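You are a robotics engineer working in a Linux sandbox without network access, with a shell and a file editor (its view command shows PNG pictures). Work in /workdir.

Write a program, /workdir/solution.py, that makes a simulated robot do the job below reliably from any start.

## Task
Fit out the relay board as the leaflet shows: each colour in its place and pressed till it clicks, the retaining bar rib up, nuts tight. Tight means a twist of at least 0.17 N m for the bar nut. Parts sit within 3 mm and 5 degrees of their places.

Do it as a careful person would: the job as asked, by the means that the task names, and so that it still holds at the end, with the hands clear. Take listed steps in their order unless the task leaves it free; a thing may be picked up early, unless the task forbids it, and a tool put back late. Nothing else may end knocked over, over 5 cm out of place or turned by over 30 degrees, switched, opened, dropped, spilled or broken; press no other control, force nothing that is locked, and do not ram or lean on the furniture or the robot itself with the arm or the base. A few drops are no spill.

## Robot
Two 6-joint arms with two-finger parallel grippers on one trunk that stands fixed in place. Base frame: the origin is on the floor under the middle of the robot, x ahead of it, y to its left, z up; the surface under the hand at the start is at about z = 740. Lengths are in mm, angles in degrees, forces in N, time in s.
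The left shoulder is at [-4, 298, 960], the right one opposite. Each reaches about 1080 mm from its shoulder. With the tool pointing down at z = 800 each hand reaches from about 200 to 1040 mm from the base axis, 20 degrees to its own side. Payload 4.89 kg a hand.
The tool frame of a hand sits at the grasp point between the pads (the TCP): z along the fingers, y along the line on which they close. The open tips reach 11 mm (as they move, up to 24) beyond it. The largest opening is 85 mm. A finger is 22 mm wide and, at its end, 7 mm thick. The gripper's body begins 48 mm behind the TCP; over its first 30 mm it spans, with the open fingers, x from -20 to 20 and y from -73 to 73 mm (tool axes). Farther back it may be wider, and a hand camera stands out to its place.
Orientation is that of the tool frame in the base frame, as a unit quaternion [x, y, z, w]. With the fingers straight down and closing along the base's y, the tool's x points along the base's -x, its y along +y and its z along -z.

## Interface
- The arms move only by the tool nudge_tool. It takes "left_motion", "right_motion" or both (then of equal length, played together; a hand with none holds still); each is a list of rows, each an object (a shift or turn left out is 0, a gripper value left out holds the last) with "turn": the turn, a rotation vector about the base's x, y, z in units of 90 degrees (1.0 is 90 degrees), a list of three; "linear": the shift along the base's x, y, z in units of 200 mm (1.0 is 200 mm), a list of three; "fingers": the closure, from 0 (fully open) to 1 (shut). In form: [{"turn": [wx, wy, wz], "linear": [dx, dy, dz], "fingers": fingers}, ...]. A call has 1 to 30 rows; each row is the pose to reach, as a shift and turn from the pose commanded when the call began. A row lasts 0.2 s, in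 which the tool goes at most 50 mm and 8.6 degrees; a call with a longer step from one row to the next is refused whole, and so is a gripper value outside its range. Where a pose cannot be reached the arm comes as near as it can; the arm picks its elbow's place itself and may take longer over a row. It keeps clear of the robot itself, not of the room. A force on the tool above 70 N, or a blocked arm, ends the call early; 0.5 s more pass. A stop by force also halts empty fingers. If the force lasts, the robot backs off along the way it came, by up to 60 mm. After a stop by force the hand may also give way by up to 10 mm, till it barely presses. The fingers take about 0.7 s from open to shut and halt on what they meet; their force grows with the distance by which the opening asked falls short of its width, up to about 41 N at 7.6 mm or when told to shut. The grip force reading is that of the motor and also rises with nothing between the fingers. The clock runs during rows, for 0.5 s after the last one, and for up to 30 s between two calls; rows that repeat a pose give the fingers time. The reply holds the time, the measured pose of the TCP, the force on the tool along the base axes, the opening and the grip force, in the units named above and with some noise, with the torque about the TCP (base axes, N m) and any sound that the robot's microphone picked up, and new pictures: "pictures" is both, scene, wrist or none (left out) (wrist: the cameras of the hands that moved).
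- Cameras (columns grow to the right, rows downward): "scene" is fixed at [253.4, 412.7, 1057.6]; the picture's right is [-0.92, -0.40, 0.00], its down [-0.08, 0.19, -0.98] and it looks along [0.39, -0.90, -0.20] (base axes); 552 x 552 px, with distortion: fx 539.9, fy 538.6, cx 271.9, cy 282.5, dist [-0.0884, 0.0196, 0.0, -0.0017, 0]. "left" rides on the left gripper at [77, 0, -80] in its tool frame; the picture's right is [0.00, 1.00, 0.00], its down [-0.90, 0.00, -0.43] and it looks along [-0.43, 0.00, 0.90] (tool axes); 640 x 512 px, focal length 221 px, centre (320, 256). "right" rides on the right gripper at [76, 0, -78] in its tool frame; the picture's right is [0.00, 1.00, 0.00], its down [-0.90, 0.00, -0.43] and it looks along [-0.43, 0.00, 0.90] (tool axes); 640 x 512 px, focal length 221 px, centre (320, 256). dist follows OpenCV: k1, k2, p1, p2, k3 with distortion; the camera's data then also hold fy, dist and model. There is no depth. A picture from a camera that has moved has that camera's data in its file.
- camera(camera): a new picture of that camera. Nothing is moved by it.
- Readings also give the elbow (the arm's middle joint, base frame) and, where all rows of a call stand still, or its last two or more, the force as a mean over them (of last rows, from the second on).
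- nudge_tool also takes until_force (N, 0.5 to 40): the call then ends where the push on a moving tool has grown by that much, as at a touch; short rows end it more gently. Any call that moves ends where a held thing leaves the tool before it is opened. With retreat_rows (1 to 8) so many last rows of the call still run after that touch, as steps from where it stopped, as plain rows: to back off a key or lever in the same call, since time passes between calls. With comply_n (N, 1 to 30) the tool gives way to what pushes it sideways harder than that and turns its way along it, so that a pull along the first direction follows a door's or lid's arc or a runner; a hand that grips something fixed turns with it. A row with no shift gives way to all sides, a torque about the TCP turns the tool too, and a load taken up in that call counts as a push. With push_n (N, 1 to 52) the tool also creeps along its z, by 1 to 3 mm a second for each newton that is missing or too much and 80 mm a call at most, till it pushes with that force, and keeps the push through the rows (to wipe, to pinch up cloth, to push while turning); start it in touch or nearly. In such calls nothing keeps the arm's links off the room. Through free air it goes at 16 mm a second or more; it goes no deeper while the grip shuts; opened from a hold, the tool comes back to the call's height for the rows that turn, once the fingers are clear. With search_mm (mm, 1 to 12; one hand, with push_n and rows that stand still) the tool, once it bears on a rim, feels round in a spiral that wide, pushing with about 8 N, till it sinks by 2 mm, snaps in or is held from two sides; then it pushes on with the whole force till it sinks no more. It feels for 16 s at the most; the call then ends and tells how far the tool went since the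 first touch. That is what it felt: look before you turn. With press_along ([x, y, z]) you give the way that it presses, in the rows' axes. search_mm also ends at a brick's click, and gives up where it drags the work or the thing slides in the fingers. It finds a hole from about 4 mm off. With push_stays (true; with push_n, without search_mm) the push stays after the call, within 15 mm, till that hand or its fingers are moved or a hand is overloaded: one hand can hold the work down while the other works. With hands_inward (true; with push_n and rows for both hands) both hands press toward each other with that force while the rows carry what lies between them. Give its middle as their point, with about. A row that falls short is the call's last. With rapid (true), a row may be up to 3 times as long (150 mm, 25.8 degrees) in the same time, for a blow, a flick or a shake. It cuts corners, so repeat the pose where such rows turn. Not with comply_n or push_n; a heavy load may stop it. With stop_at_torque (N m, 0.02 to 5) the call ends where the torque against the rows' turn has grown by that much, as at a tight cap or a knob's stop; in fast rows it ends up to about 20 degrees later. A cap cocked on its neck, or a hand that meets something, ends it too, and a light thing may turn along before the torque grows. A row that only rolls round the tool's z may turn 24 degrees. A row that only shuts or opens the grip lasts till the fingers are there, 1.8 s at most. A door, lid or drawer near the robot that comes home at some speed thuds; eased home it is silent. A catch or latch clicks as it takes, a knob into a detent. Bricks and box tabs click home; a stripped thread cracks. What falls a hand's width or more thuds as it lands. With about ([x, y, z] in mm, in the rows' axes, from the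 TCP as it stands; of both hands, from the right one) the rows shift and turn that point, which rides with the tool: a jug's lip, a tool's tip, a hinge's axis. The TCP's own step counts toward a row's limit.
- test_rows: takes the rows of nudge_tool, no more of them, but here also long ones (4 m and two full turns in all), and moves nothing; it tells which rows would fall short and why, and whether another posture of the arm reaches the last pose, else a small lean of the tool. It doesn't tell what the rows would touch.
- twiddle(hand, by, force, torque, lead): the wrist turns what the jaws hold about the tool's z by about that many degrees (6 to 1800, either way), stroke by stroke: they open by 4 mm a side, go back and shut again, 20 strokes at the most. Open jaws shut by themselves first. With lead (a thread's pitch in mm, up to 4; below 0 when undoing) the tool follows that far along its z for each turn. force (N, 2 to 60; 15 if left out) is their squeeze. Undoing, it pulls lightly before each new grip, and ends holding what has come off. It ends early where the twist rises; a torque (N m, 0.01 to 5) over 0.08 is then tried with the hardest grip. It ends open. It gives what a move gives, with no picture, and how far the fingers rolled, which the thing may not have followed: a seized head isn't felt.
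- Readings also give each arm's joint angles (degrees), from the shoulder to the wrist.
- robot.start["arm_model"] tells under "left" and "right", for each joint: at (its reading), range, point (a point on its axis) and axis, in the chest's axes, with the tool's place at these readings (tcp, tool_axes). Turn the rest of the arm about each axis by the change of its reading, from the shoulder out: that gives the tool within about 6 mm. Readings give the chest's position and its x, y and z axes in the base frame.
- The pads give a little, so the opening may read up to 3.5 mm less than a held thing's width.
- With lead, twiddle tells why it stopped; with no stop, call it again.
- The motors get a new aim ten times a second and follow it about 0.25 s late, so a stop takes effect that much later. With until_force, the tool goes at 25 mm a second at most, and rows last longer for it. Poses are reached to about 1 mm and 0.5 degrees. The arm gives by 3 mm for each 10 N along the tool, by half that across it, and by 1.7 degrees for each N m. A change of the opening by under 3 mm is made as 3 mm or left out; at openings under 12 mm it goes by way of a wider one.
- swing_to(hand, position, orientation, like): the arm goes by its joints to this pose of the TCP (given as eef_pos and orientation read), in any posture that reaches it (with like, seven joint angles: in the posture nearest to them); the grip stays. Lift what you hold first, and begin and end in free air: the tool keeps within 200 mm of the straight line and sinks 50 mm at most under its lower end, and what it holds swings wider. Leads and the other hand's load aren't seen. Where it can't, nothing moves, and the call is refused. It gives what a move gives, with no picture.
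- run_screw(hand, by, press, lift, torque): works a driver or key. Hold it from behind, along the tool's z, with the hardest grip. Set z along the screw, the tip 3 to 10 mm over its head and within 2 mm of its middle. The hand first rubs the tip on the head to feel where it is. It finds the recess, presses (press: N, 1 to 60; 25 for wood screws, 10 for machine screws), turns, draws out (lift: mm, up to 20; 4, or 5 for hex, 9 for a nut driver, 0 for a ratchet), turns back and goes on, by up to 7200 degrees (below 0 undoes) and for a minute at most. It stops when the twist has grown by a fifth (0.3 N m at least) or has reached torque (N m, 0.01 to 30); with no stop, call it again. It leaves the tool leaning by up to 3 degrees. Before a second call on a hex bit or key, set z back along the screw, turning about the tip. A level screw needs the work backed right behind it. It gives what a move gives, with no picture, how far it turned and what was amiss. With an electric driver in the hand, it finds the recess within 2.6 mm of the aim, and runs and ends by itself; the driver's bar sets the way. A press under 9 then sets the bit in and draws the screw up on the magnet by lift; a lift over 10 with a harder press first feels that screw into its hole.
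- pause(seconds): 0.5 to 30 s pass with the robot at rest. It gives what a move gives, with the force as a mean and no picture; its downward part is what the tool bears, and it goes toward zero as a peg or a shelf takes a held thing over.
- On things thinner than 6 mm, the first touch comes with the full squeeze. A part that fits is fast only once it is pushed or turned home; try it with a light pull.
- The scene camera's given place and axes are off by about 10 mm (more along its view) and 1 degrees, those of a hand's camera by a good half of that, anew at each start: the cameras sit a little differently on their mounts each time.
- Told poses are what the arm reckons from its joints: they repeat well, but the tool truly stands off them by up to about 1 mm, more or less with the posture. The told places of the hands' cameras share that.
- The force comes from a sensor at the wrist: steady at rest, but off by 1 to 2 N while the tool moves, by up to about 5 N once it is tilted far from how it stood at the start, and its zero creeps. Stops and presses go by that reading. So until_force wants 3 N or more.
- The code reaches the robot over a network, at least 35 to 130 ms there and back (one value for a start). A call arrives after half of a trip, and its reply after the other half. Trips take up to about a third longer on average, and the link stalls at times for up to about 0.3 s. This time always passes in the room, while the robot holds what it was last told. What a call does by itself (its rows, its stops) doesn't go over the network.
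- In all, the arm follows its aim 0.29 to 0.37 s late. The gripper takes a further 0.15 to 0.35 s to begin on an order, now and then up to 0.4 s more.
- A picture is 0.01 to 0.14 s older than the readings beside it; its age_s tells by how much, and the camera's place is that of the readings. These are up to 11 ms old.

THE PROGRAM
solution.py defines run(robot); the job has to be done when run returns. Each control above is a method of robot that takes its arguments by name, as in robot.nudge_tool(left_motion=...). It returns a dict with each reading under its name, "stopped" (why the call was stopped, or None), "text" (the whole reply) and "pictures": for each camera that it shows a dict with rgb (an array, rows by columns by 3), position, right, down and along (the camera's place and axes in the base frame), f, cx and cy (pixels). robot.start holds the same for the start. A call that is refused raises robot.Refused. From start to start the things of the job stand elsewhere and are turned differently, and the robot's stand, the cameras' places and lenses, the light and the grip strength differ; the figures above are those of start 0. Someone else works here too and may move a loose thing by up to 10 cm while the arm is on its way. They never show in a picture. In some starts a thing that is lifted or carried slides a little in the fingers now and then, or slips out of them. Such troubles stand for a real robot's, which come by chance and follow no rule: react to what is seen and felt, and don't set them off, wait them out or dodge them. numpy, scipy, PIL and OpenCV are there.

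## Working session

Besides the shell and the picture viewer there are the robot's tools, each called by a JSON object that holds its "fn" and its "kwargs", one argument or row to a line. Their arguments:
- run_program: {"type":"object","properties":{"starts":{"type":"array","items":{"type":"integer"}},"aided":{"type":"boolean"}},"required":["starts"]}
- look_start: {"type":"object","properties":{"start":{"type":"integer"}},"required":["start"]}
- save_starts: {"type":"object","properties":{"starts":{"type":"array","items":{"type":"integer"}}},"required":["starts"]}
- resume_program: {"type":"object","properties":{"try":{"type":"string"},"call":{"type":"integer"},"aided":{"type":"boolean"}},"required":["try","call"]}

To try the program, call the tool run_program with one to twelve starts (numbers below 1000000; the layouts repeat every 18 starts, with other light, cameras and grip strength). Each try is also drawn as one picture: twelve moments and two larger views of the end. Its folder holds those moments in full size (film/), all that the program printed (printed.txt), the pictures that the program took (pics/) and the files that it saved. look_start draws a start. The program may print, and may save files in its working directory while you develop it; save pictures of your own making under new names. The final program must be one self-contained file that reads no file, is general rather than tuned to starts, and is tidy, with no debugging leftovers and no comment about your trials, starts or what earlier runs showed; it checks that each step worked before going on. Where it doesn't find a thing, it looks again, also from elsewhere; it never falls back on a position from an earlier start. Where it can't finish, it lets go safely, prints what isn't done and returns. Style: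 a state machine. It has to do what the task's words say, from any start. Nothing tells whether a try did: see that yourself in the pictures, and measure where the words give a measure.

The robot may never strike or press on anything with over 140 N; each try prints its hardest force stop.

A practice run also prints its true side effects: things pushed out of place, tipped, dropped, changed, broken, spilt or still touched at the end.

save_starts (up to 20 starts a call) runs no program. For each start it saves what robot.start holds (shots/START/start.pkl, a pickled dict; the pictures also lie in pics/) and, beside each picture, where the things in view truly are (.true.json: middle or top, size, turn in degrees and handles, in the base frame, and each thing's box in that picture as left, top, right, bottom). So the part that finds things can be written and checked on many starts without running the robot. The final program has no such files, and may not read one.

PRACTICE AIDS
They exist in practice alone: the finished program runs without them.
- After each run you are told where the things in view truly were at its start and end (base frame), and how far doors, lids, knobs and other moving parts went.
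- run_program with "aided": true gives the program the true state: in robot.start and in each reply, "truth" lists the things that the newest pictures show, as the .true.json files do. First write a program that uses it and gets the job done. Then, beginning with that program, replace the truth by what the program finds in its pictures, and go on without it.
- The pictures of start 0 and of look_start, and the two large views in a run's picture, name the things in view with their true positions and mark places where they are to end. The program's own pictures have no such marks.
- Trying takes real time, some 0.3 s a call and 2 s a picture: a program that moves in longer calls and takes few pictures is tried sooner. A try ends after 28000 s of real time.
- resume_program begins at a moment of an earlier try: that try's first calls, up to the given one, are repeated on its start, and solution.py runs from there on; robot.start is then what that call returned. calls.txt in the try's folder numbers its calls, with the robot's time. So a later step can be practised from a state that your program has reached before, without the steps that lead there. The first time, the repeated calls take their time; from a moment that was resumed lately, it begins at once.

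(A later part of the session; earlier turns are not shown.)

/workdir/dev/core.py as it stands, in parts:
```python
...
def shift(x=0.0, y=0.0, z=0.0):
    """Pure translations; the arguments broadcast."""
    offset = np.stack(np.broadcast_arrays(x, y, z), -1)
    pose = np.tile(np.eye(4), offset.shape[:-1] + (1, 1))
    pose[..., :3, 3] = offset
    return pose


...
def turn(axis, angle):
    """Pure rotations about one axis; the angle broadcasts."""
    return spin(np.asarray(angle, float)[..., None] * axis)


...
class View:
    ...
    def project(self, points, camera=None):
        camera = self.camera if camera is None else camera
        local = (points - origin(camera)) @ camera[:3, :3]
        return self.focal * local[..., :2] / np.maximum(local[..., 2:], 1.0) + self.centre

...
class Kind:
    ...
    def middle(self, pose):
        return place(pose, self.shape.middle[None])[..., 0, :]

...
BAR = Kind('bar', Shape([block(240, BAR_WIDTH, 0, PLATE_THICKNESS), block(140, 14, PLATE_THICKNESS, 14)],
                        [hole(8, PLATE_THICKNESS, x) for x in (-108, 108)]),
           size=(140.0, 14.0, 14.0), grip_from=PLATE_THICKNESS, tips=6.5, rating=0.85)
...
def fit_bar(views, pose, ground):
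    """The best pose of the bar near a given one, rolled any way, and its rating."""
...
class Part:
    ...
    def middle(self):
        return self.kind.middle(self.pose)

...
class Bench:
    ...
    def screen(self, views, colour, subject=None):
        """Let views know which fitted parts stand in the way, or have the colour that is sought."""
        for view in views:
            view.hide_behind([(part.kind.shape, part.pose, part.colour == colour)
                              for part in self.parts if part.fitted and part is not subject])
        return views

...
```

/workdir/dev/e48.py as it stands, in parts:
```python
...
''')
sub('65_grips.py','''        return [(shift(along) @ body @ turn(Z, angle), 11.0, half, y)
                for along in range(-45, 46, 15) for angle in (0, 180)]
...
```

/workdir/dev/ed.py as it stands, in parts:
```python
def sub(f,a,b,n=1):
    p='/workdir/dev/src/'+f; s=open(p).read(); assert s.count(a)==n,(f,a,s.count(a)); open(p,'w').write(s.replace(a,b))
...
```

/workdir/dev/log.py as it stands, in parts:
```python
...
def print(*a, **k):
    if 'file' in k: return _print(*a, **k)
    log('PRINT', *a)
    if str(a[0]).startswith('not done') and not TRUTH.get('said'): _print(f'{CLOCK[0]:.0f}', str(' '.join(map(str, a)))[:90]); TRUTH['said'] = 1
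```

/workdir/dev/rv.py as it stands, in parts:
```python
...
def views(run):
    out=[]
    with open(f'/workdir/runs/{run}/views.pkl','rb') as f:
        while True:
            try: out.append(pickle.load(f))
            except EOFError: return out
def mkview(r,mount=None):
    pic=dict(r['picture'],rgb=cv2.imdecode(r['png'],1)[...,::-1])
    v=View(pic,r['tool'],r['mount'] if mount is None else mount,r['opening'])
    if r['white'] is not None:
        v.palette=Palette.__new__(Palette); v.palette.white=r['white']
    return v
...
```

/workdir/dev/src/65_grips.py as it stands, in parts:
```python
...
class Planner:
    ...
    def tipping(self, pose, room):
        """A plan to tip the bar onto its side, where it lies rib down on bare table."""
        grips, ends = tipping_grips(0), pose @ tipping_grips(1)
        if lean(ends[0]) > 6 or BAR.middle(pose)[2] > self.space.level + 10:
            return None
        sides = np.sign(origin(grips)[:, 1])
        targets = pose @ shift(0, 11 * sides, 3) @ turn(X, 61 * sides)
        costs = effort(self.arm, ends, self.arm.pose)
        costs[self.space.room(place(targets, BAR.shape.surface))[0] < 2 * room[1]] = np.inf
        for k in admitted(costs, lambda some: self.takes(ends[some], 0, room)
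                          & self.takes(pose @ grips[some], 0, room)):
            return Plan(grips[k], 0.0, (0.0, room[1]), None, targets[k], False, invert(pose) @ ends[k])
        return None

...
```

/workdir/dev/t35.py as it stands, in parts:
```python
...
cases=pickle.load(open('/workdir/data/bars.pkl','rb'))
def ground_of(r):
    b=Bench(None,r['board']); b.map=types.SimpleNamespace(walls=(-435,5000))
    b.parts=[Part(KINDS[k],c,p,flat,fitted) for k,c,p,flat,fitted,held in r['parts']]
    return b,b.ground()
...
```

```bash
cd /workdir/dev; cat > e49.py <<'E'
from ed import *
sub('65_grips.py',"targets = pose @ shift(0, 11 * sides, 3) @ turn(X, 61 * sides)","targets = pose @ shift(0, 15.85 * sides, 1.1) @ turn(X, 61 * sides)")
E
./py e49.py; ./build.sh; cat t35.py; echo ----; cat t37.py; echo ----; cat t38.py; echo ---; cat plan_test.py; echo ---; cat rebuild.py; cat rv.py; cat log.py; cat stress.py
```

```text
from rv import *
cases=pickle.load(open('/workdir/data/bars.pkl','rb'))
def ground_of(r):
    b=Bench(None,r['board']); b.map=types.SimpleNamespace(walls=(-435,5000))
    b.parts=[Part(KINDS[k],c,p,flat,fitted) for k,c,p,flat,fitted,held in r['parts']]
    return b,b.ground()
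if __name__=='__main__':
  for run,g,t in cases[int(sys.argv[1])::2]:
    b,ground=ground_of(g[0]); vs=b.screen([mkview(r) for r in g],'metal'); pose=g[0]['part'][2]
    ax=pose[:3,0]; level=frame(ax,unit(np.cross(Z,ax)),np.cross(ax,unit(np.cross(Z,ax))),BAR.middle(pose))
    out=[]
    for roll in (0,35,-35,119,-119,180):
        best=[]
        for dz in (0,-8) if roll==180 else (0,):
            p,r=refine(vs,BAR,'metal',shift(z=dz)@level@turn(X,roll)@shift(z=-7),(5,3,5,8,2.5,1.2),level,9,ground)
            best.append(refine(vs,BAR,'metal',p,(1.5,1,1.5,5,0.7,0.4),p,6,ground))
        p,r=best_fit(best)
        out.append(f'{np.degrees(np.arccos(p[2,2])):3.0f}:{r:.2f}')
    print(run[:3],run[9:],g[0]['n'],'tilt',t['tilt'],*out,flush=True)
----
from t35 import *
fits={(a,b):(p,r) for k in (0,1) for a,b,p,r in pickle.load(open(f'/tmp/barfit{k}.pkl','rb'))}
def rough(v,p):
    x,y=np.meshgrid(np.arange(-60.0,61,3),np.arange(-8.0,8.1,1))
    pts=place(p,np.stack([x,y,0*x+5],-1))
    seen=v.sees(pts).all(0)
    if seen.sum()<8: return np.nan
    tone=sample(v.tones().mean(-1),v.project(pts))[:,seen]
    return np.median(abs(tone[2:-2]*2-tone[4:]-tone[:-4]).max(0)), abs(np.median(tone[2:-2]*2-tone[4:]-tone[:-4],1)).max()
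rows=[]
for run,g,t in cases:
    b,ground=ground_of(g[0]); vs=b.screen([mkview(r) for r in g],'metal'); p,r=fits[run,g[0]['n']]
    ro=np.array([rough(v,p) for v in vs if rough(v,p) is not np.nan])
    rows.append((t['tilt'],f"{run[:3]} {run[9:]} {g[0]['n']} tilt {t['tilt']} fit {np.degrees(np.arccos(p[2,2])):.0f} {r:.2f} dz {BAR.middle(p)[2]-t['centre'][2]:.0f} rough {np.round(1000*ro[:,1]).astype(int)}",ro[:,1].max() if len(ro) else 0))
rows.sort(key=lambda r:r[2])
for r in rows[:24]: print(r[1])
----
from data import *
# check the geometry of tipping
pose=BAR.standing(turn(X,180))
g=tipping_grips(0)
for k in range(4):
    s=np.sign(origin(g)[k,1])
    for ang in (61,-61):
        t=pose@shift(0,11*s,3)@turn(X,ang*s)
        print(k,origin(pose@g[k]),'roll',np.degrees(np.arctan2(t[2,1],t[2,2])).round(),'middle',BAR.middle(t),'lowest',place(t,BAR.shape.corners)[:,2].min().round(1))
    piv=np.array([0,7*s,14]); 
    for ang in (61,-61):
        t=pose@shift(*piv)@turn(X,ang*s)@shift(*-piv); print('   exact',ang,origin(invert(pose)@t),place(t,BAR.shape.corners)[:,2].min().round(1),BAR.middle(t))
    if k==1: break
print(len(grips_of(BAR).poses))
---
from data import *
import sys,types
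for s in map(int,sys.argv[1:]):
    e=pickle.load(open(f'/workdir/data/det{s}.pkl','rb'))
    robot=types.SimpleNamespace(start=pickle.load(open(f'/workdir/shots/{s}/start.pkl','rb')))
    arm=Arm(robot,e['hand']); arm.mount=load(s)['mount']; b=Bench(arm,e['board']); b.map=e['map0']
    arm.pose=b.board@shift(z=200)@DOWN
    for n,ps in e['res'].items(): b.parts+=[Part(*kind_of(n),p) for p in ps]
    out=[];t0=time.time()
    def go(pose,ops,load=None,without=None):
        w=route(arm,b.space(),arm.pose,pose,ops,load)
        if w is None: out.append('NOWAY'); pickle.dump((arm.pose,pose,ops,load,b.space().heights),open(f'/tmp/noway{s}_{len(out)}.pkl','wb'))
        arm.pose=pose; return 0 if w is None else len(w)
    def do(part,plan):
        tool=part.pose@plan.grip
        n=go(hover(tool),[plan.opening]); b.pick_up(part)
        n+=go(shift(z=max(48,step.entry+20) if plan.final else 48)@plan.target@plan.grip,[plan.width],place(invert(plan.grip),part.kind.shape.surface))
        b.held=None; part.pose=plan.target; part.fitted=plan.final
        tag={ROOMY:'',NARROW:'n',TIGHT:'T'}[plan.room]
        if plan.final: out.append('F'+tag)
        else: out.append(f"{'S' if abs(plan.target[2,2])>.9 else 'L'}{tag}({lean(tool):.0f},{lean(plan.target@plan.grip):.0f},w{plan.width:.0f})")
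        if n>60: out.append(f'[{n}]')
    bar=[p for p in b.parts if p.kind is BAR][0]; d=loadp(s); bar.pose=fit_bar(views_of(d["views"],bar.middle,4,110),bar.pose,b.ground())[0]
    if (b.outline(bar,0)&footprint(rectangle(*CIRCUIT_HALF))).any():
        plan=Planner(arm,b.space([bar]),BAR).plan(bar.pose,None,(ROOMY,NARROW,TIGHT))
        out.append('bar aside:')
        if plan: do(bar,plan)
        else: out.append('NONE')
    for step in leaflet():
        out.append('|'+step.kind.name[0])
        for k in range(4):
            cands=[p for p in b.parts if p.kind is step.kind and p.colour==step.colour and not p.fitted]
            cands.sort(key=lambda p:length(p.middle-origin(arm.pose)))
            for rooms in ((ROOMY,NARROW),(TIGHT,)):
                for part in cands:
                    plan=Planner(arm,b.space([part]),part.kind).plan(part.pose,b.board@step.place,rooms)
                    if plan: break
                if plan: break
            if not plan:
                out.append(f'NONE@{place(invert(b.table),part.middle[None])[0].round()}'); part.fitted=True; b.map.heights[b.outline(part,8)]=0; part.pose=b.board@step.place; break
            do(part,plan)
            if plan.final: break
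    print(s,' '.join(out),round(time.time()-t0),flush=True)
---
from rv import *
from stuck import picture
def rebuild(run,upto,hook=None):
    R=views(run); s=int(run.split('start')[1])
    first=next(r for r in R if r['parts']); hand='right' if origin(first['board'])[1]<0 else 'left'
    arm=mkarm(s,hand); arm.mount=first['mount']; b=Bench(arm,first['board'])
    b.draw_map([mkview(r,arm.mount) for r in R if r['state'] in('confirm_board','calibrate_camera','map_table')])
    old=[]
    for r in R[first['n']:upto+1]:
        new=[Part(KINDS[k],c,p,flat,fitted) for k,c,p,flat,fitted,held in r['parts']]
        b.parts=old
        for p in old:
            if not p.fitted and not any(q.kind is p.kind and length(q.middle-p.middle)<6 for q in new) and r['state']!='search': b.pick_up(p)
        b.held=None; b.parts=old=new
        arm.pose=r['tool']; b.notice(mkview(r))
        if hook: hook(r,arm,b)
    part=r['part'] and min(b.parts,key=lambda p:length(p.middle-KINDS[r['part'][0]].middle(r['part'][2])))
    return arm,b,part,R
from data import *
import types
def views(run):
    out=[]
    with open(f'/workdir/runs/{run}/views.pkl','rb') as f:
        while True:
            try: out.append(pickle.load(f))
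            except EOFError: return out
def mkview(r,mount=None):
    pic=dict(r['picture'],rgb=cv2.imdecode(r['png'],1)[...,::-1])
    v=View(pic,r['tool'],r['mount'] if mount is None else mount,r['opening'])
    if r['white'] is not None:
        v.palette=Palette.__new__(Palette); v.palette.white=r['white']
    return v
def mkarm(s,hand='right'):
    return Arm(types.SimpleNamespace(start=pickle.load(open(f'/workdir/shots/{s%18}/start.pkl','rb'))),hand)
KINDS={k.name:k for k in (RELAY,FUSE,TERMINAL,PILLAR,NUT,BAR)}


# ---- development logging
import pickle, time, traceback
np.set_printoptions(precision=1, suppress=True, linewidth=200)
LOG = open('log.txt', 'w')
SHOTS = []
CLOCK = [0.0]
STATE, JOB, TRUTH = [''], [None], {}
def log(*a):
    print(f'{CLOCK[0]:7.1f}', *a, file=LOG, flush=True)
_read = Arm.read
def read(self, reply):
    r = _read(self, reply)
    CLOCK[0] = reply.get('clock', 0)
    extra = [l[:200] for l in reply.get('text', '').split('\n') if l and not l.startswith(('left', 'right', 'chest', 'clock', 'pictures', 'truth'))]
    if reply is not self.robot.start: Arm.calls = getattr(Arm, 'calls', 0) + 1
    extra = [l for l in extra if not l.startswith(('hardest', 'stops so'))]
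    if 'strokes' in reply: extra.append(repr(reply.get('fingers rolled')))
    job = JOB[0]
    where = origin(self.pose)
    if job and job.plan and STATE[0] not in ('take', 'approach', 'map_table'):
        where = f'{STATE[0]} off {(origin(job.held_pose) - origin(job.plan.target))} turn {length(turn_between(job.held_pose, job.plan.target)):.1f}'
    if extra and reply is not self.robot.start: log('      .', where, 'op', self.opening, extra)
    return r
Arm.read = read
_view = Arm.view
def view(self):
    v = _view(self)
    ok, jpg = cv2.imencode('.png', np.asarray(self.reply['pictures'][self.hand]['rgb'])[..., ::-1])
    pic = {k: w for k, w in self.reply['pictures'][self.hand].items() if k != 'rgb'}
    v.number = len(SHOTS); SHOTS.append(0)
    job = JOB[0]; b = job and job.bench
    TRUTH['now'] = self.reply.get('truth') or []
    with open('views.pkl', 'ab') as f:
        pickle.dump(dict(n=v.number, png=jpg, picture=pic, tool=v.tool, opening=v.opening, mount=self.mount, state=STATE[0], clock=CLOCK[0], truth=self.reply.get('truth'),
            part=job and job.part and (job.part.kind.name, job.part.colour, job.part.pose), plan=job and job.plan and dict(vars(job.plan)),
            parts=b and [(p.kind.name, p.colour, p.pose, p.flat, p.fitted, p is b.held) for p in b.parts], step=job and job.todo and (job.step.kind.name, job.step.colour),
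            board=b and b.board, white=b and b.palette and b.palette.white), f)
    return v
Arm.view = view
def true_err(kind, colour, pose):
    key = {'bar': 'retaining', 'nut': 'bar nut', 'pillar': 'pillar'}.get(kind.name, f'{colour} {kind.name}')
    ts = [t for t in TRUTH.get('now', []) if key in t['name'] and 'centre' in t]
    if not ts or pose is None: return ''
    mid = kind.middle(pose); t = min(ts, key=lambda t: length(mid - t['centre']))
    return f"err {mid - t['centre']}"
def true_tilt(part):
    ts = [t for t in TRUTH.get('now', []) if 'centre' in t]
    t = ts and min(ts, key=lambda t: length(part.middle - t['centre']))
    return f"TILT {part} {t['tilt']} {t['foot_top_z']}" if t else ''
_refine = refine
def refine(views, kind, colour, pose, spread, axes=np.eye(4), *a, **k):
    p, r = _refine(views, kind, colour, pose, spread, axes, *a, **k)
    if STATE[0] in ('approach', 'carry', 'check'):
        log(f'   refine {STATE[0]} {kind.name} v{views[0].number} {r:.2f} shift', (kind.middle(p) - kind.middle(pose)) @ axes[:3, :3], 'turn', turn_between(pose, p) @ axes[:3, :3], true_err(kind, colour, p))
    return p, r
def spy(name):
    fn = globals()[name]
    def f(*a):
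        p, r = fn(*a)
        if STATE[0] in ('search', 'study'):
            kind, colour = (BAR, 'metal') if 'bar' in name else (a[2], a[3]) if 'stray' in name else (a[1], a[2])
            if p is not None and not (STATE[0] == 'search' and name.startswith('fit')): log(f'   {name} {colour} {kind.name} v{a[0][0].number} {r:.2f} at', place(invert(JOB[0].bench.table), kind.middle(p)[None])[0], f'z-row {p[2, :3].round(2).tolist()}', true_err(kind, colour, p))
        return p, r
    globals()[name] = f
for _n in ('find_stray', 'find_bar', 'fit_bar', 'fit_flat', 'fit_freely'): spy(_n)
def wrap_state(name):
    fn = getattr(Job, name)
    @functools.wraps(fn)
    def state(self, *a):
        JOB[0] = self; STATE[0] = name; t0 = time.process_time()
        try:
            nxt = fn(self, *a)
        except Exception as e:
            log(name, 'RAISED', repr(e)[:100], 'call', getattr(Arm, 'calls', 0))
            if not isinstance(e, (Trouble, self.robot.Refused)): log(traceback.format_exc())
            if name == 'make_room' and self.bench.map:
                b = self.bench
                pickle.dump(dict(map=vars(b.map), board=b.board, hand=self.arm.hand, mount=self.arm.mount, pose=self.arm.pose, clutter=b.clutter, parts=[(p.kind.name, p.colour, p.pose, p.flat, p.fitted, p is self.part) for p in b.parts]), open('stuck.pkl', 'wb'))
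            raise
        info = ''
        if name in ('choose', 'make_room', 'put_aside') and self.plan and self.part and nxt in (self.approach, self.carry):
            p = self.plan; T = invert(self.bench.table)
            info = f'{self.part} at {place(T, self.part.middle[None])[0].round()} up {self.part.pose[2,2]:.1f} w{p.width:.0f} gap{p.room[0]:.0f} lean {lean(self.part.pose @ p.grip):.0f}>{lean(p.target @ p.grip):.0f} ' + ('FINAL' if p.final else f'to {origin(T @ p.target)[:2].round()} up {p.target[2,2]:.0f}')
        elif name == 'map_table':
            info = f'board {origin(self.bench.board)} {heading(self.bench.board):.2f} mount {origin(self.arm.mount)} parts {len(self.bench.parts)}'
        elif name == 'study': info = f'flat {self.part.flat}'
        elif name == 'check': info = true_tilt(self.part)
        elif name == 'set_down': info = f'flat {self.part.flat}'
        elif self.arm: info = f'{origin(self.arm.pose)} op {self.arm.opening}'
        log(name, info, f'[{time.process_time() - t0:.1f}s #{getattr(Arm, "calls", 0)}]')
        return nxt
    setattr(Job, name, state)
for _n, _f in list(vars(Job).items()):
    if callable(_f) and _f.__doc__ and _n not in ('feel_table', 'run', 'let_go', 'adopt', 'above_target', 'lower_to_entry'): wrap_state(_n)
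_print = print
def print(*a, **k):
    if 'file' in k: return _print(*a, **k)
    log('PRINT', *a)
    if str(a[0]).startswith('not done') and not TRUTH.get('said'): _print(f'{CLOCK[0]:.0f}', str(' '.join(map(str, a)))[:90]); TRUTH['said'] = 1


# ---- development: drop parts on the board on purpose
RNG = np.random.default_rng(int(abs(time.time() * 1000)) % 100000)
DROPPED = set()
CHANCE = {'relay': 0.3, 'fuse': 0.4, 'terminal': 0.4, 'pillar': 0.5, 'bar': 0.6, 'nut': 0.5}
_carry = Job.carry
def carry(self):
    bench, arm, part, plan = self.bench, self.arm, self.part, self.plan
    if plan.final and id(self.step) not in DROPPED:
        DROPPED.add(id(self.step))
        if RNG.random() < CHANCE[part.kind.name]:
            goal = shift(z=max(HOVER, self.step.entry + 20)) @ plan.target @ plan.grip
            way = route(arm, bench.space(), arm.pose, goal, [round(arm.opening)], place(invert(plan.grip), part.kind.shape.surface))
            if way is not None:
                local = place(invert(bench.board), origin(way))
                over = np.flatnonzero((abs(local[:, 0]) < 90) & (abs(local[:, 1]) < 140))
                k = max(int(RNG.choice(over)) - 1, 1)
                if k > 20: arm.follow(way[:k - 10]); way, k = way[k - 10:], 10
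                poses = list(way[:k + 4]) + [way[:k + 4][-1]] * 2
                rows = [{'linear': ((origin(p) - origin(arm.pose)) / 200).tolist(), 'turn': (turn_between(arm.pose, p) / 90).tolist(), 'fingers': 1.0 if n < k else closure(plan.width + 10)} for n, p in enumerate(poses)]
                arm.read(self.robot.nudge_tool(**{arm.hand + '_motion': rows}))
                log('DROP', part, 'at', place(invert(bench.table), origin(arm.pose)[None])[0])
                raise Trouble('dropped on purpose')
    return _carry(self)
carry.__name__ = 'carry'
Job.carry = carry
SETBACKS = 7
_after = Job.after_setback
def after(self, state):
    if self.setbacks >= SETBACKS and self.bench and self.bench.parts and not self.bench.held and len(self.todo) > 1 and self.step.kind not in (PILLAR, BAR):
        log('SKIP', self.todo.pop(0)); _print('skipped a step')
        self.bench.parts = [p for p in self.bench.parts if p.fitted or p.flat or p.kind is BAR]
        self.setbacks = self.vain_searches = 0; self.part = None
    return _after(self, state)
Job.after_setback = after
```

```bash
cd /workdir/dev; nproc; free -g | head -2; cat > t39.py <<'E'
from t35 import *
for run,g,t in cases[int(sys.argv[1])::2]:
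    b,ground=ground_of(g[0]); vs=b.screen([mkview(r) for r in g],'metal'); pose=g[0]['part'][2]
    t0=time.time(); p,r=fit_bar(vs,pose,ground)
    tilt=np.degrees(np.arccos(np.clip(p[2,2],-1,1)))
    print(run[:3],run[9:],g[0]['n'],'true',t['tilt'],'prior',np.degrees(np.arccos(np.clip(pose[2,2],-1,1))).round(),f'fit {tilt:.0f} {r:.2f}',(BAR.middle(p)-t['centre']).round(1),'<<<<' if abs(tilt-t['tilt'])>8 else '',f'{time.time()-t0:.0f}s',flush=True)
E
(./py t39.py 0 > /tmp/a0.txt & ./py t39.py 1 > /tmp/a1.txt; wait); cat /tmp/a0.txt /tmp/a1.txt | sort
```

```text
2
               total        used        free      shared  buff/cache   available
Mem:               3           0           3           0           0           3
022 180 77 true 0 prior 3.0 fit 6 1.20 [-0.5 -0.3 -1.6]  2s
022 180 84 true 0 prior 3.0 fit 4 1.22 [-1.2  0.2  0.9]  2s
022 184 56 true 0 prior 4.0 fit 7 1.21 [-0.3 -0.8 -2.6]  2s
022 185 79 true 5 prior 4.0 fit 4 1.19 [-1.  -0.2 -1.1]  2s
022 185 86 true 5 prior 5.0 fit 6 1.21 [-1.  -1.  -1.4]  2s
022 186 70 true 44 prior 42.0 fit 41 1.06 [ 0.1 -0.4 -0.2]  3s
022 187 59 true 4 prior 4.0 fit 5 1.23 [-0.8  0.1  0.8]  2s
022 188 72 true 0 prior 0.0 fit 2 1.27 [-0.6 -0.9  0.4]  2s
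022 190 66 true 0 prior 5.0 fit 4 1.16 [-0.  -0.8 -2.1]  2s
025 199 17 true 7 prior 6.0 fit 6 1.16 [-0.6  0.1  1.3]  2s
025 199 78 true 0 prior 0.0 fit 0 1.17 [-0.7  0.4 -0.1]  2s
025 200 104 true 0 prior 3.0 fit 6 1.21 [ 1.  -0.1 -2.8]  2s
025 201 59 true 0 prior 0.0 fit 2 1.23 [-0.5 -0.6  0.5]  2s
025 204 103 true 0 prior 42.0 fit 51 0.49 [52.3 12.2  6.7] <<<< 5s
025 207 96 true 0 prior 38.0 fit 2 1.02 [3.5 0.9 1.5]  2s
025 209 17 true 17 prior 13.0 fit 12 1.17 [ 0.2 -0.3 -0.2]  3s
025 209 60 true 0 prior 0.0 fit 1 1.27 [ 0.2 -0.2  0.7]  2s
025 210 58 true 0 prior 4.0 fit 7 1.29 [-0.9 -0.8 -3.6]  2s
026 213 19 true 0 prior 0.0 fit 2 1.27 [-1.  -0.6  0.3]  2s
026 213 78 true 0 prior 0.0 fit 0 1.21 [ 0.3 -0.2  0. ]  2s
026 214 17 true 0 prior 0.0 fit 0 1.25 [-0.1 -0.1  0. ]  2s
026 214 88 true 0 prior 0.0 fit 0 1.24 [ 0.2 -0.1  0.1]  2s
026 215 61 true 5 prior 3.0 fit 4 1.04 [-0.2  0.6 -0.2]  2s
026 215 65 true 0 prior 0.0 fit 0 1.14 [ 0.6  1.5 -0.6]  2s
026 216 57 true 0 prior 4.0 fit 7 1.17 [-0.  -0.3 -2.5]  2s
026 222 57 true 44 prior 42.0 fit 40 1.04 [ 0.1  0.1 -0.2]  3s
026 222 61 true 0 prior 0.0 fit 0 1.19 [ 0.1 -0.  -0.2]  2s
026 229 86 true 0 prior 6.0 fit 4 1.22 [-0.3 -0.4 -3. ]  3s
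027 211 62 true 0 prior 4.0 fit 7 1.30 [-0.4 -0.1 -2.5]  2s
027 212 70 true 0 prior 0.0 fit 4 1.25 [-0.7 -0.2  0.6]  2s
027 218 81 true 0 prior 3.0 fit 4 1.23 [-0.6 -0.4 -2.6]  2s
027 221 100 true 5 prior 4.0 fit 4 1.20 [ 0.4 -0.5 -0.1]  2s
027 224 66 true 0 prior 0.0 fit 2 1.18 [-0.6 -0.3  0.5]  2s
027 226 61 true 0 prior 4.0 fit 7 1.19 [ 0.1 -0.9 -1.9]  2s
027 232 17 true 0 prior 0.0 fit 1 1.22 [-0.2  0.5 -0.1]  2s
027 232 84 true 0 prior 0.0 fit 0 1.18 [-0.6  0.7 -0.3]  2s
027 233 112 true 5 prior 3.0 fit 4 1.24 [ 0.3  0.8 -0.1]  2s
027 233 116 true 0 prior 0.0 fit 1 1.21 [ 0.9  1.5 -0.3]  2s
028 234 151 true 0 prior 3.0 fit 7 1.29 [-0.6  0.5 -2.5]  2s
028 239 134 true 5 prior 4.0 fit 4 1.23 [-0.3  0.7 -0.2]  2s
028 239 141 true 129 prior 57.0 fit 92 0.65 [-78.7 -15.7 -26.2] <<<< 4s
028 239 154 true 180 prior 2.0 fit 180 1.34 [-0.9 -0.3 -0.3]  4s
028 240 154 true 0 prior 43.0 fit 52 0.52 [57.  14.9  6.5] <<<< 5s
028 240 167 true 178 prior 5.0 fit 177 1.37 [ 0.5 -1.2 -1.8]  4s
028 240 188 true 179 prior 8.0 fit 179 1.38 [ 0.1 -1.2 -1. ]  5s
028 240 195 true 180 prior 27.0 fit 178 1.43 [ 0.1 -1.2 -0.1]  4s
028 245 104 true 0 prior 0.0 fit 1 1.15 [-2.   1.6  0.4]  2s
028 245 133 true 119 prior 95.0 fit 99 0.94 [-5.6  0.9  4.7] <<<< 4s
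028 245 156 true 119 prior 0.0 fit 119 0.75 [-0.7  0.8 -0.2]  4s
028 245 17 true 17 prior 15.0 fit 13 1.15 [-0.8  1.6 -1.2]  3s
028 247 149 true 0 prior 3.0 fit 7 1.19 [-0.4 -0.3 -2.8]  2s
028 247 207 true 0 prior 0.0 fit 4 1.20 [-0.2  0.2  0.5]  2s
028 247 214 true 28 prior 28.0 fit 28 1.30 [-0.7  0.2 -0.9]  3s
028 247 218 true 0 prior 0.0 fit 0 1.18 [ 0.2  0.8 -0.3]  2s
028 249 19 true 0 prior 1.0 fit 1 1.21 [-1.6 -0.5  0.5]  2s
035 224 69 true 0 prior 0.0 fit 2 1.17 [-0.6 -0.4  0.3]  2s
035 256 75 true 0 prior 3.0 fit 6 1.30 [-0.8 -0.2 -3.4]  2s
035 257 62 true 5 prior 4.0 fit 4 1.26 [-0.1  0.2  0.2]  2s
035 258 57 true 44 prior 43.0 fit 42 1.07 [ 0.  -0.5  0.1]  3s
035 258 64 true 180 prior 2.0 fit 180 1.33 [-0.4 -0.6 -0.1]  4s
035 259 58 true 4 prior 4.0 fit 5 1.15 [-0.9  0.4 -0.6]  2s
035 260 56 true 0 prior 0.0 fit 2 1.25 [-0.5  0.   0.6]  2s
035 261 58 true 39 prior 38.0 fit 37 0.96 [ 0.4  0.2 -0.1]  2s
035 261 62 true 0 prior 0.0 fit 1 1.26 [-0.6  0.5  0.2]  2s
035 262 69 true 0 prior 4.0 fit 7 1.23 [-1.2  0.2 -2.8]  2s
```

```bash
cd /workdir; grep -h "fit_bar" runs/035_start*/log.txt runs/027_start*/log.txt | cut -c1-170 | head -30; diff bak/src_10/55_map.py dev/src/55_map.py
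```

```text
 1314.7    fit_bar metal bar v69 1.17 at [-99.1 222.8   7.4] z-row [-0.0, -0.03, 1.0] err [-0.6 -0.4  0.3]
 1348.1    fit_bar metal bar v75 1.30 at [-145.4    0.4   18.1] z-row [0.02, -0.11, 0.99] err [-0.8 -0.2 -3.4]
 1420.5    fit_bar metal bar v62 1.26 at [-130.2   17.7   16.1] z-row [0.08, 0.01, 1.0] err [-0.1  0.2  0.2]
 1243.9    fit_bar metal bar v57 1.07 at [-167.3  -80.2   13.3] z-row [-0.0, -0.67, 0.74] err [ 0.  -0.5  0.1]
 1311.4    fit_bar metal bar v64 1.14 at [  -2.4 -249.1   15.6] z-row [0.0, 0.05, 1.0] err [-0.2 -0.4  8.5]
 1370.7    fit_bar metal bar v71 1.13 at [  -2.5 -249.1   15.7] z-row [0.0, 0.04, 1.0] err [-0.3 -0.5  8.6]
 1429.8    fit_bar metal bar v78 1.14 at [  -2.4 -249.3   16. ] z-row [0.0, 0.04, 1.0] err [-0.3 -0.6  8.8]
 1488.6    fit_bar metal bar v85 1.14 at [  -2.4 -249.2   15.7] z-row [0.0, 0.05, 1.0] err [-0.2 -0.6  8.5]
 1545.4    fit_bar metal bar v92 1.14 at [  -2.4 -249.3   15.7] z-row [0.0, 0.04, 1.0] err [-0.2 -0.6  8.5]
 1602.1    fit_bar metal bar v99 1.13 at [  -2.4 -249.3   16. ] z-row [0.0, 0.04, 1.0] err [-0.2 -0.6  8.8]
 1658.4    fit_bar metal bar v106 1.14 at [  -2.4 -249.3   15.8] z-row [0.0, 0.05, 1.0] err [-0.2 -0.6  8.6]
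 1713.2    fit_bar metal bar v113 1.13 at [  -2.5 -249.3   15.4] z-row [0.0, 0.03, 1.0] err [-0.4 -0.6  8.2]
 1767.2    fit_bar metal bar v120 1.14 at [  -2.5 -249.2   16.1] z-row [0.0, 0.05, 1.0] err [-0.3 -0.5  8.9]
 1821.3    fit_bar metal bar v127 1.14 at [  -2.3 -249.2   15.6] z-row [0.0, 0.05, 1.0] err [-0.2 -0.6  8.5]
 1875.0    fit_bar metal bar v134 1.13 at [  -2.6 -249.3   15.8] z-row [0.0, 0.05, 1.0] err [-0.4 -0.6  8.7]
 1925.9    fit_bar metal bar v141 1.13 at [  -2.1 -249.2   16.4] z-row [0.01, 0.06, 1.0] err [ 0.  -0.6  9.2]
 1976.0    fit_bar metal bar v148 1.14 at [  -2.5 -249.2   15.5] z-row [0.0, 0.04, 1.0] err [-0.3 -0.6  8.4]
 2025.1    fit_bar metal bar v155 1.13 at [  -2.5 -249.3   15.5] z-row [0.0, 0.04, 1.0] err [-0.3 -0.6  8.3]
 1349.5    fit_bar metal bar v58 1.15 at [-177.1   -7.4   14.8] z-row [0.06, -0.06, 1.0] err [-0.9  0.4 -0.6]
 1256.7    fit_bar metal bar v56 1.25 at [-98.7 222.7   7.4] z-row [-0.0, -0.03, 1.0] err [-0.5  0.   0.6]
 1289.1    fit_bar metal bar v58 0.96 at [ -31.8 -142.8   12.8] z-row [0.0, 0.6, 0.8] err [ 0.4  0.2 -0.1]
 1349.0    fit_bar metal bar v62 1.26 at [ -40.7 -239.5    7.1] z-row [0.0, -0.01, 1.0] err [-0.6  0.5  0.2]
 1305.2    fit_bar metal bar v69 1.23 at [-145.9    0.4   18.7] z-row [0.02, -0.13, 0.99] err [-1.2  0.2 -2.8]
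 1252.1    fit_bar metal bar v62 1.30 at [-145.5    0.3   18.4] z-row [0.02, -0.12, 0.99] err [-0.4 -0.1 -2.5]
 1285.0    fit_bar metal bar v70 1.25 at [-183.9   43.9    7.8] z-row [-0.0, -0.06, 1.0] err [-0.7 -0.2  0.6]
 1461.7    fit_bar metal bar v81 1.23 at [-145.2    0.    18.6] z-row [0.02, -0.07, 1.0] err [-0.6 -0.4 -2.6]
 1589.3    fit_bar metal bar v100 1.20 at [-130.2   18.1   15.9] z-row [0.07, 0.01, 1.0] err [ 0.4 -0.5 -0.1]
 1200.6    fit_bar metal bar v66 1.18 at [-99.1 222.9   7.5] z-row [0.0, -0.04, 1.0] err [-0.6 -0.3  0.5]
 1239.5    fit_bar metal bar v61 1.19 at [-145.9    0.3   19.1] z-row [0.02, -0.13, 0.99] err [ 0.1 -0.9 -1.9]
  117.0    fit_bar metal bar v17 1.22 at [-65.4 107.3  21.3] z-row [-0.01, -0.02, 1.0] err [-0.2  0.5 -0.1]
210,213c210,242
<     guesses = [pose @ shift(z=7) @ turn(X, roll) @ shift(z=-7) for roll in (0, 35, -35)]
<     pose, _ = best_fit(refine(views, BAR, 'metal', guess, (5, 3, 5, 8, 2.5, 1.2), pose, 9, ground)
<                        for guess in guesses)
<     return refine(views, BAR, 'metal', pose, (1.5, 1, 1.5, 5, 0.7, 0.4), pose, 12, ground)
---
>     """The best pose of the bar near a given one, rolled any way, and its rating."""
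>     along = pose[:3, 0]
>     across = unit(np.cross(Z, along))
>     plate = shift(z=PLATE_THICKNESS / 2)
>     level = frame(along, across, np.cross(along, across), origin(pose @ plate))
> 
>     def fitted(guess, spread, rounds):
>         pose, rating = refine(views, BAR, 'metal', guess, spread, guess, rounds, ground)
>         return pose, rating - 0.5 * wrong_side_up(views, pose)
> 
>     fits = [fitted(pose, (5, 3, 5, 8, 2.5, 1.2), 9)]
>     for rolls in ((0, 35, -35), (119, -119, 180)):
>         guesses = [level @ turn(X, roll) @ invert(plate) for roll in rolls]
>         fits += [fitted(guess, (5, 3, 5, 8, 2.5, 1.2), 9) for guess in guesses
>                  if length(turn_between(guess, pose)) > 5]
>         fits.append(fitted(best_fit(fits)[0], (1.5, 1, 1.5, 5, 0.7, 0.4), 12))
>         if fits[-1][1] > BAR.rating + 0.1:
>             return fits[-1]
>     return best_fit(fits)
> 
> 
> def wrong_side_up(views, pose):
>     """Whether views belie a pose of the bar: the rib draws lines along it, and its underside is plain."""
>     x, y = np.meshgrid(np.arange(-60.0, 61, 3), np.arange(-8.0, 9))
>     belied = []
>     for view in views:
>         facing = unit(view.eye - origin(pose)) @ pose[:3, 2]
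>         points = place(pose, np.stack([x, y, 0 * x + PLATE_THICKNESS * (facing > 0)], -1))
>         tones = sample(view.tones().mean(-1), view.project(points))[:, view.sees(points).all(0)]
>         if abs(facing) > 0.7 and tones.shape[1] > 8:
>             lined = abs(np.median(2 * tones[2:-2] - tones[4:] - tones[:-4], 1)).max() > 0.02
>             belied.append(lined != (facing > 0))
>     return bool(belied) and all(belied)
```

```bash
cd /workdir; for r in 035_start256 035_start262 027_start211 027_start218 028_start234; do echo == $r; grep -A14 "fit_bar" runs/$r/log.txt | cut -c1-200 | head -17; done
```

```text
== 035_start256
 1348.1    fit_bar metal bar v75 1.30 at [-145.4    0.4   18.1] z-row [0.02, -0.11, 0.99] err [-0.8 -0.2 -3.4]
 1348.1 study flat False [10.6s #413]
 1348.1 choose metal bar at [-145.    0.   18.] up 1.0 w14 gap8 lean 6>0 FINAL [0.4s #413]
 1356.9    refine approach bar v78 1.27 shift [ 0.1 -0.1  0. ] turn [ 0.2 -0.  -0. ] err [-0.7 -0.2 -3.3]
 1356.9 approach [ 476.5 -309.8  829.4] op 30.8 [3.2s #414]
 1368.4 take [ 477.7 -311.   827.3] op 14.0 [0.1s #418]
 1370.5 carry [ 671.9 -310.5  877.1] op 14.0 [0.5s #419]
 1383.6 slip_on [ 671.4 -310.1  875.8] op 22.4 [0.1s #424]
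 1384.8    refine check bar v79 1.20 shift [-0.5  0.6  0. ] turn [0. 0. 0.] err [-0.7  0.1 -0.5]
 1384.8 check TILT metal bar 0 [799.0, 813.0] [0.9s #425]
 1384.8 PRINT done: metal bar on the pillars
 1384.8 tick_off [ 671.5 -310.1  875.6] op 22.4 [0.0s #425]
 1384.8 choose black nut at [ -57. -225.    8.] up 1.0 w24 gap8 lean 0>0 FINAL [0.4s #425]
 1389.1    refine approach nut v80 1.18 shift [1.2 0.9 0. ] turn [0. 0. 0.] err [ 0.5  1.3 -0.4]
 1389.1 approach [ 573.3 -535.9  814.3] op 41.6 [1.5s #426]
== 035_start262
 1305.2    fit_bar metal bar v69 1.23 at [-145.9    0.4   18.7] z-row [0.02, -0.13, 0.99] err [-1.2  0.2 -2.8]
 1305.2 study flat False [10.9s #416]
 1305.2 choose metal bar at [-146.    0.   19.] up 1.0 w14 gap8 lean 7>0 FINAL [0.4s #416]
 1314.2    refine approach bar v72 1.21 shift [ 0.1 -0.1 -0. ] turn [ 0.2 -0.  -0. ] err [-1.1  0.4 -2.8]
 1314.2 approach [ 574.4 -360.6  830.2] op 30.0 [3.2s #417]
 1325.7 take [ 575.1 -360.8  826.8] op 14.0 [0.1s #421]
 1328.0 carry [ 771.7 -359.9  876.8] op 14.0 [0.5s #422]
 1337.4       . slip_on off [0.1 0.1 1.8] turn 0.6 op 14.0 ["stopped in row 6 (right hand): the force on the tool changed by as much as was asked; the commanded pose now lies on the row's line, as far
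 1346.2       . slip_on off [ 0.1  1.1 -1.2] turn 0.8 op 14.0 ['the right tool went since the first touch: [0.3, 0.6, -2.9]', 'stopped in row 5 (right hand): it sank and bears again, or is held from t
 1349.5 slip_on [ 772.7 -359.   875.6] op 22.4 [0.1s #428]
 1350.8    refine check bar v73 1.20 shift [-0.2  1.2  0. ] turn [0. 0. 0.] err [-1.3  0.4 -0.5]
 1350.8 check TILT metal bar 0 [799.0, 813.0] [1.0s #429]
 1350.8 PRINT done: metal bar on the pillars
 1350.8 tick_off [ 772.7 -359.   875.4] op 22.4 [0.0s #429]
 1350.8 choose black nut at [-125. -165.    8.] up 1.0 w24 gap8 lean 0>0 FINAL [0.5s #429]
== 027_start211
 1252.1    fit_bar metal bar v62 1.30 at [-145.5    0.3   18.4] z-row [0.02, -0.12, 0.99] err [-0.4 -0.1 -2.5]
 1252.1 study flat False [6.2s #427]
 1252.1 choose metal bar at [-145.    0.   18.] up 1.0 w14 gap8 lean 7>0 FINAL [0.3s #427]
 1257.8    refine approach bar v65 1.28 shift [ 0.2 -0.1 -0.2] turn [ 0.3  0.1 -0. ] err [-0.3  0.1 -2.7]
 1257.8 approach [ 576.1 -310.9  829.6] op 29.9 [2.1s #428]
 1268.5 take [ 577.  -311.3  826.5] op 14.0 [0.1s #432]
 1270.5 carry [ 772.5 -309.6  877.7] op 14.0 [0.3s #433]
 1280.0       . slip_on off [ 0.3 -0.4  4. ] turn 0.4 op 14.0 ["stopped in row 6 (right hand): the force on the tool changed by as much as was asked; the commanded pose now lies on the row's line, as 
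 1297.9       . slip_on off [-1.   0.6 -1.5] turn 0.2 op 14.0 ['the right tool went since the first touch: [-1.2, 1.0, -0.2]']
 1301.5 slip_on [ 769.  -305.8  872. ] op 22.3 [0.0s #439]
 1302.8    refine check bar v66 1.23 shift [-1.1  1.2  0. ] turn [0. 0. 0.] err [ 0.2 -0.1  0.1]
 1302.8 check TILT metal bar 0 [799.0, 813.0] [0.5s #440]
 1302.8 PRINT done: metal bar on the pillars
 1302.8 tick_off [ 769.  -305.8  871.9] op 22.3 [0.0s #440]
 1302.8 choose black nut at [-95. -85.   8.] up 1.0 w24 gap8 lean 20>20 to [ -60. -200.] up 1 [2.4s #440]
== 027_start218
 1461.7    fit_bar metal bar v81 1.23 at [-145.2    0.    18.6] z-row [0.02, -0.07, 1.0] err [-0.6 -0.4 -2.6]
 1461.7 study flat False [6.6s #478]
 1461.7 choose metal bar at [-145.    0.   19.] up 1.0 w14 gap8 lean 4>0 FINAL [0.3s #478]
 1467.8    refine approach bar v84 1.22 shift [0.1 0.  0.3] turn [ 0.  -0.2  0. ] err [-0.7 -0.4 -2.3]
 1467.8 approach [699.7 188.9 830.3] op 30.1 [2.0s #479]
 1478.4 take [699.9 189.5 828.4] op 14.0 [0.1s #483]
 1480.6 carry [836.1 326.7 877.5] op 14.0 [0.3s #484]
 1490.4       . slip_on off [ 0.1 -0.1  2. ] turn 0.2 op 14.0 ["stopped in row 6 (left hand): the force on the tool changed by as much as was asked; the commanded pose now lies on the row's line, as f
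 1499.1       . slip_on off [ 0.4 -0.2 -0.9] turn 1.5 op 14.0 ['the left tool went since the first touch: [1.0, 0.1, -2.8]', 'stopped in row 5 (left hand): it sank and bears again, or is held from two
 1502.7 slip_on [837.3 325.6 876.4] op 22.4 [0.0s #490]
 1504.0    refine check bar v85 1.19 shift [-0.4 -0.5  0. ] turn [0. 0. 0.] err [-0.4 -1.5 -0.2]
 1504.0 check TILT metal bar 0 [799.0, 813.0] [0.4s #491]
 1504.0 PRINT done: metal bar on the pillars
 1504.0 tick_off [837.3 325.7 876.2] op 22.4 [0.0s #491]
 1504.0 choose black nut at [-191.  -96.    8.] up 1.0 w24 gap8 lean 0>0 FINAL [0.2s #491]
== 028_start234
 2115.7    fit_bar metal bar v151 1.29 at [-145.9    0.9   18.4] z-row [-0.02, -0.12, 0.99] err [-0.6  0.5 -2.5]
 2115.7 study flat False [8.8s #622]
 2115.7 choose metal bar at [-146.    1.   18.] up 1.0 w14 gap8 lean 7>0 FINAL [0.3s #622]
 2123.6    refine approach bar v154 1.26 shift [ 0.2 -0.2 -0.3] turn [ 0.  -0.1 -0. ] err [-0.4  0.6 -2.7]
 2123.6 approach [ 525.8 -358.3  830.5] op 30.0 [2.4s #623]
 2134.6 take [ 525.6 -359.5  826.8] op 14.0 [0.1s #627]
 2136.6 carry [ 722.2 -359.5  877.5] op 14.0 [0.3s #628]
 2141.3       . slip_on off [-0.   0.2 18.9] turn 0.6 op 14.0 ["stopped in row 10 (right hand): the force on the tool changed by as much as was asked; the commanded pose now lies on the row's line, as
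 2147.9       . slip_on off [-0.7  1.8  2. ] turn 0.4 op 14.0 ['the right tool went since the first touch: [-0.5, 1.2, -5.6]', 'stopped in row 5 (right hand): it sank and bears again, or is held from 
 2150.9       . slip_on off [0.4 1.9 1. ] turn 0.4 op 14.0 ["stopped in row 12 (right hand): the force on the tool changed by as much as was asked; the commanded pose now lies on the row's line, as fa
 2154.3 slip_on [ 722.2 -358.8  877.8] op 22.4 [0.1s #634]
 2155.6    refine check bar v155 1.22 shift [-0.8  1.3  0. ] turn [0. 0. 0.] err [-0.3 -0.1  0.1]
 2155.6 check TILT metal bar 0 [799.0, 813.0] [0.8s #635]
 2155.6 PRINT done: metal bar on the pillars
 2155.6 tick_off [ 722.2 -358.7  877.7] op 22.4 [0.0s #635]
```

```bash
cd /workdir/dev; cat data.py | head -50; cat > t40.py <<'E'
from t35 import *
R=views('035_start256')
r=R[78]; print([t for t in r['truth'] if 'bar' in t['name'] and 'nut' not in t['name']])
ims=[]
for n in (75,76,78):
    r=R[n]; v=mkview(r); im=v.pixels.copy()
    c=v.project(BAR.middle(R[78]['part'][2])[None])[0].astype(int)
    ims.append(cv2.resize(im[max(c[1]-90,0):max(c[1]-90,0)+180, max(c[0]-200,0):max(c[0]-200,0)+400],None,fx=2,fy=2,interpolation=cv2.INTER_CUBIC))
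cv2.imwrite('/tmp/m.png',np.vstack([i[:,:800] for i in ims if i.shape[1]>=800])[...,::-1])
E
./py t40.py
```

```text
import sys, glob, pickle, time; sys.path.insert(0,'/workdir/dev')
from core import *
from PIL import Image
np.set_printoptions(precision=2,suppress=True,linewidth=170)
def load(s):
    f=sorted(glob.glob(f'/workdir/data/{s}.pkl'))[-1]
    d=pickle.load(open(f,'rb'))
    d['views']=[]
    for sh in d['shots']:
        v=View(sh['picture'],sh['tool'],d['mount'],sh['opening']); v.tag=sh['tag']; d['views'].append(v)
    return d
def show(ims,cols,out='/tmp/m.png',gamma=1.0,scale=1):
    ims=[cv2.resize(np.clip(255*(np.clip(np.asarray(i,'f4'),0,255)/255)**gamma,0,255).astype('u1'),None,fx=scale,fy=scale,interpolation=cv2.INTER_CUBIC if scale>1 else cv2.INTER_AREA) for i in ims]
    h=max(i.shape[0] for i in ims);w=max(i.shape[1] for i in ims)
    W=Image.new('RGB',(w*cols,h*((len(ims)+cols-1)//cols)))
    for k,i in enumerate(ims): W.paste(Image.fromarray(i),((k%cols)*w,(k//cols)*h))
    W.save(out)
def loadp(s,dz=0):
    d=load(s); p=Palette([v for v in d['views'] if v.tag=='board'],d['board']); d['palette']=p
    for v in d['views']: v.palette=p
    return d
def kind_of(name):
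    w=name.split()
    if name=='retaining bar': return BAR,'metal'
    if name=='bar nut': return NUT,'black'
    if name=='pillar': return PILLAR,'white'
    return {'relay':RELAY,'fuse':FUSE,'terminal':TERMINAL}[w[1]],w[0]
def overlay(v,kind,pose,r=34,S=4):
    c=v.project(place(pose,kind.shape.middle[None]))[0]; lo=np.round(c).astype(int)-r
    im=cv2.resize(np.pad(v.rgb,((400,400),(400,400),(0,0)))[lo[1]+400:lo[1]+400+2*r,lo[0]+400:lo[0]+400+2*r],None,fx=S,fy=S,interpolation=cv2.INTER_CUBIC)
    pts,_=kind.shape.visible_edges(place(invert(pose),v.eye[None])[0])
    for q in (v.project(place(pose,pts))-lo+0.5)*S-0.5: cv2.circle(im,tuple(np.round(q).astype(int).tolist()),1,(255,0,255),-1)
    return im
def best_views(views,c,n=3,maxd=330):
    c=np.asarray(c,float)
    ring=c+circle(22,sides=6)
    vs=[v for v in views if v.sees(ring).all() and length(v.eye-c)<maxd]
    vs.sort(key=lambda v:length(v.eye-c)*(1+length(v.eye[:2]-c[:2])/300))
    return vs[:n]
[{'name': 'retaining bar', 'centre': [485.0, -310.0, 761.0], 'size': [240.0, 24.0, 14.0], 'yaw': -90.0, 'tilt': 0, 'foot_top_z': [754.0, 768.0]}]
```

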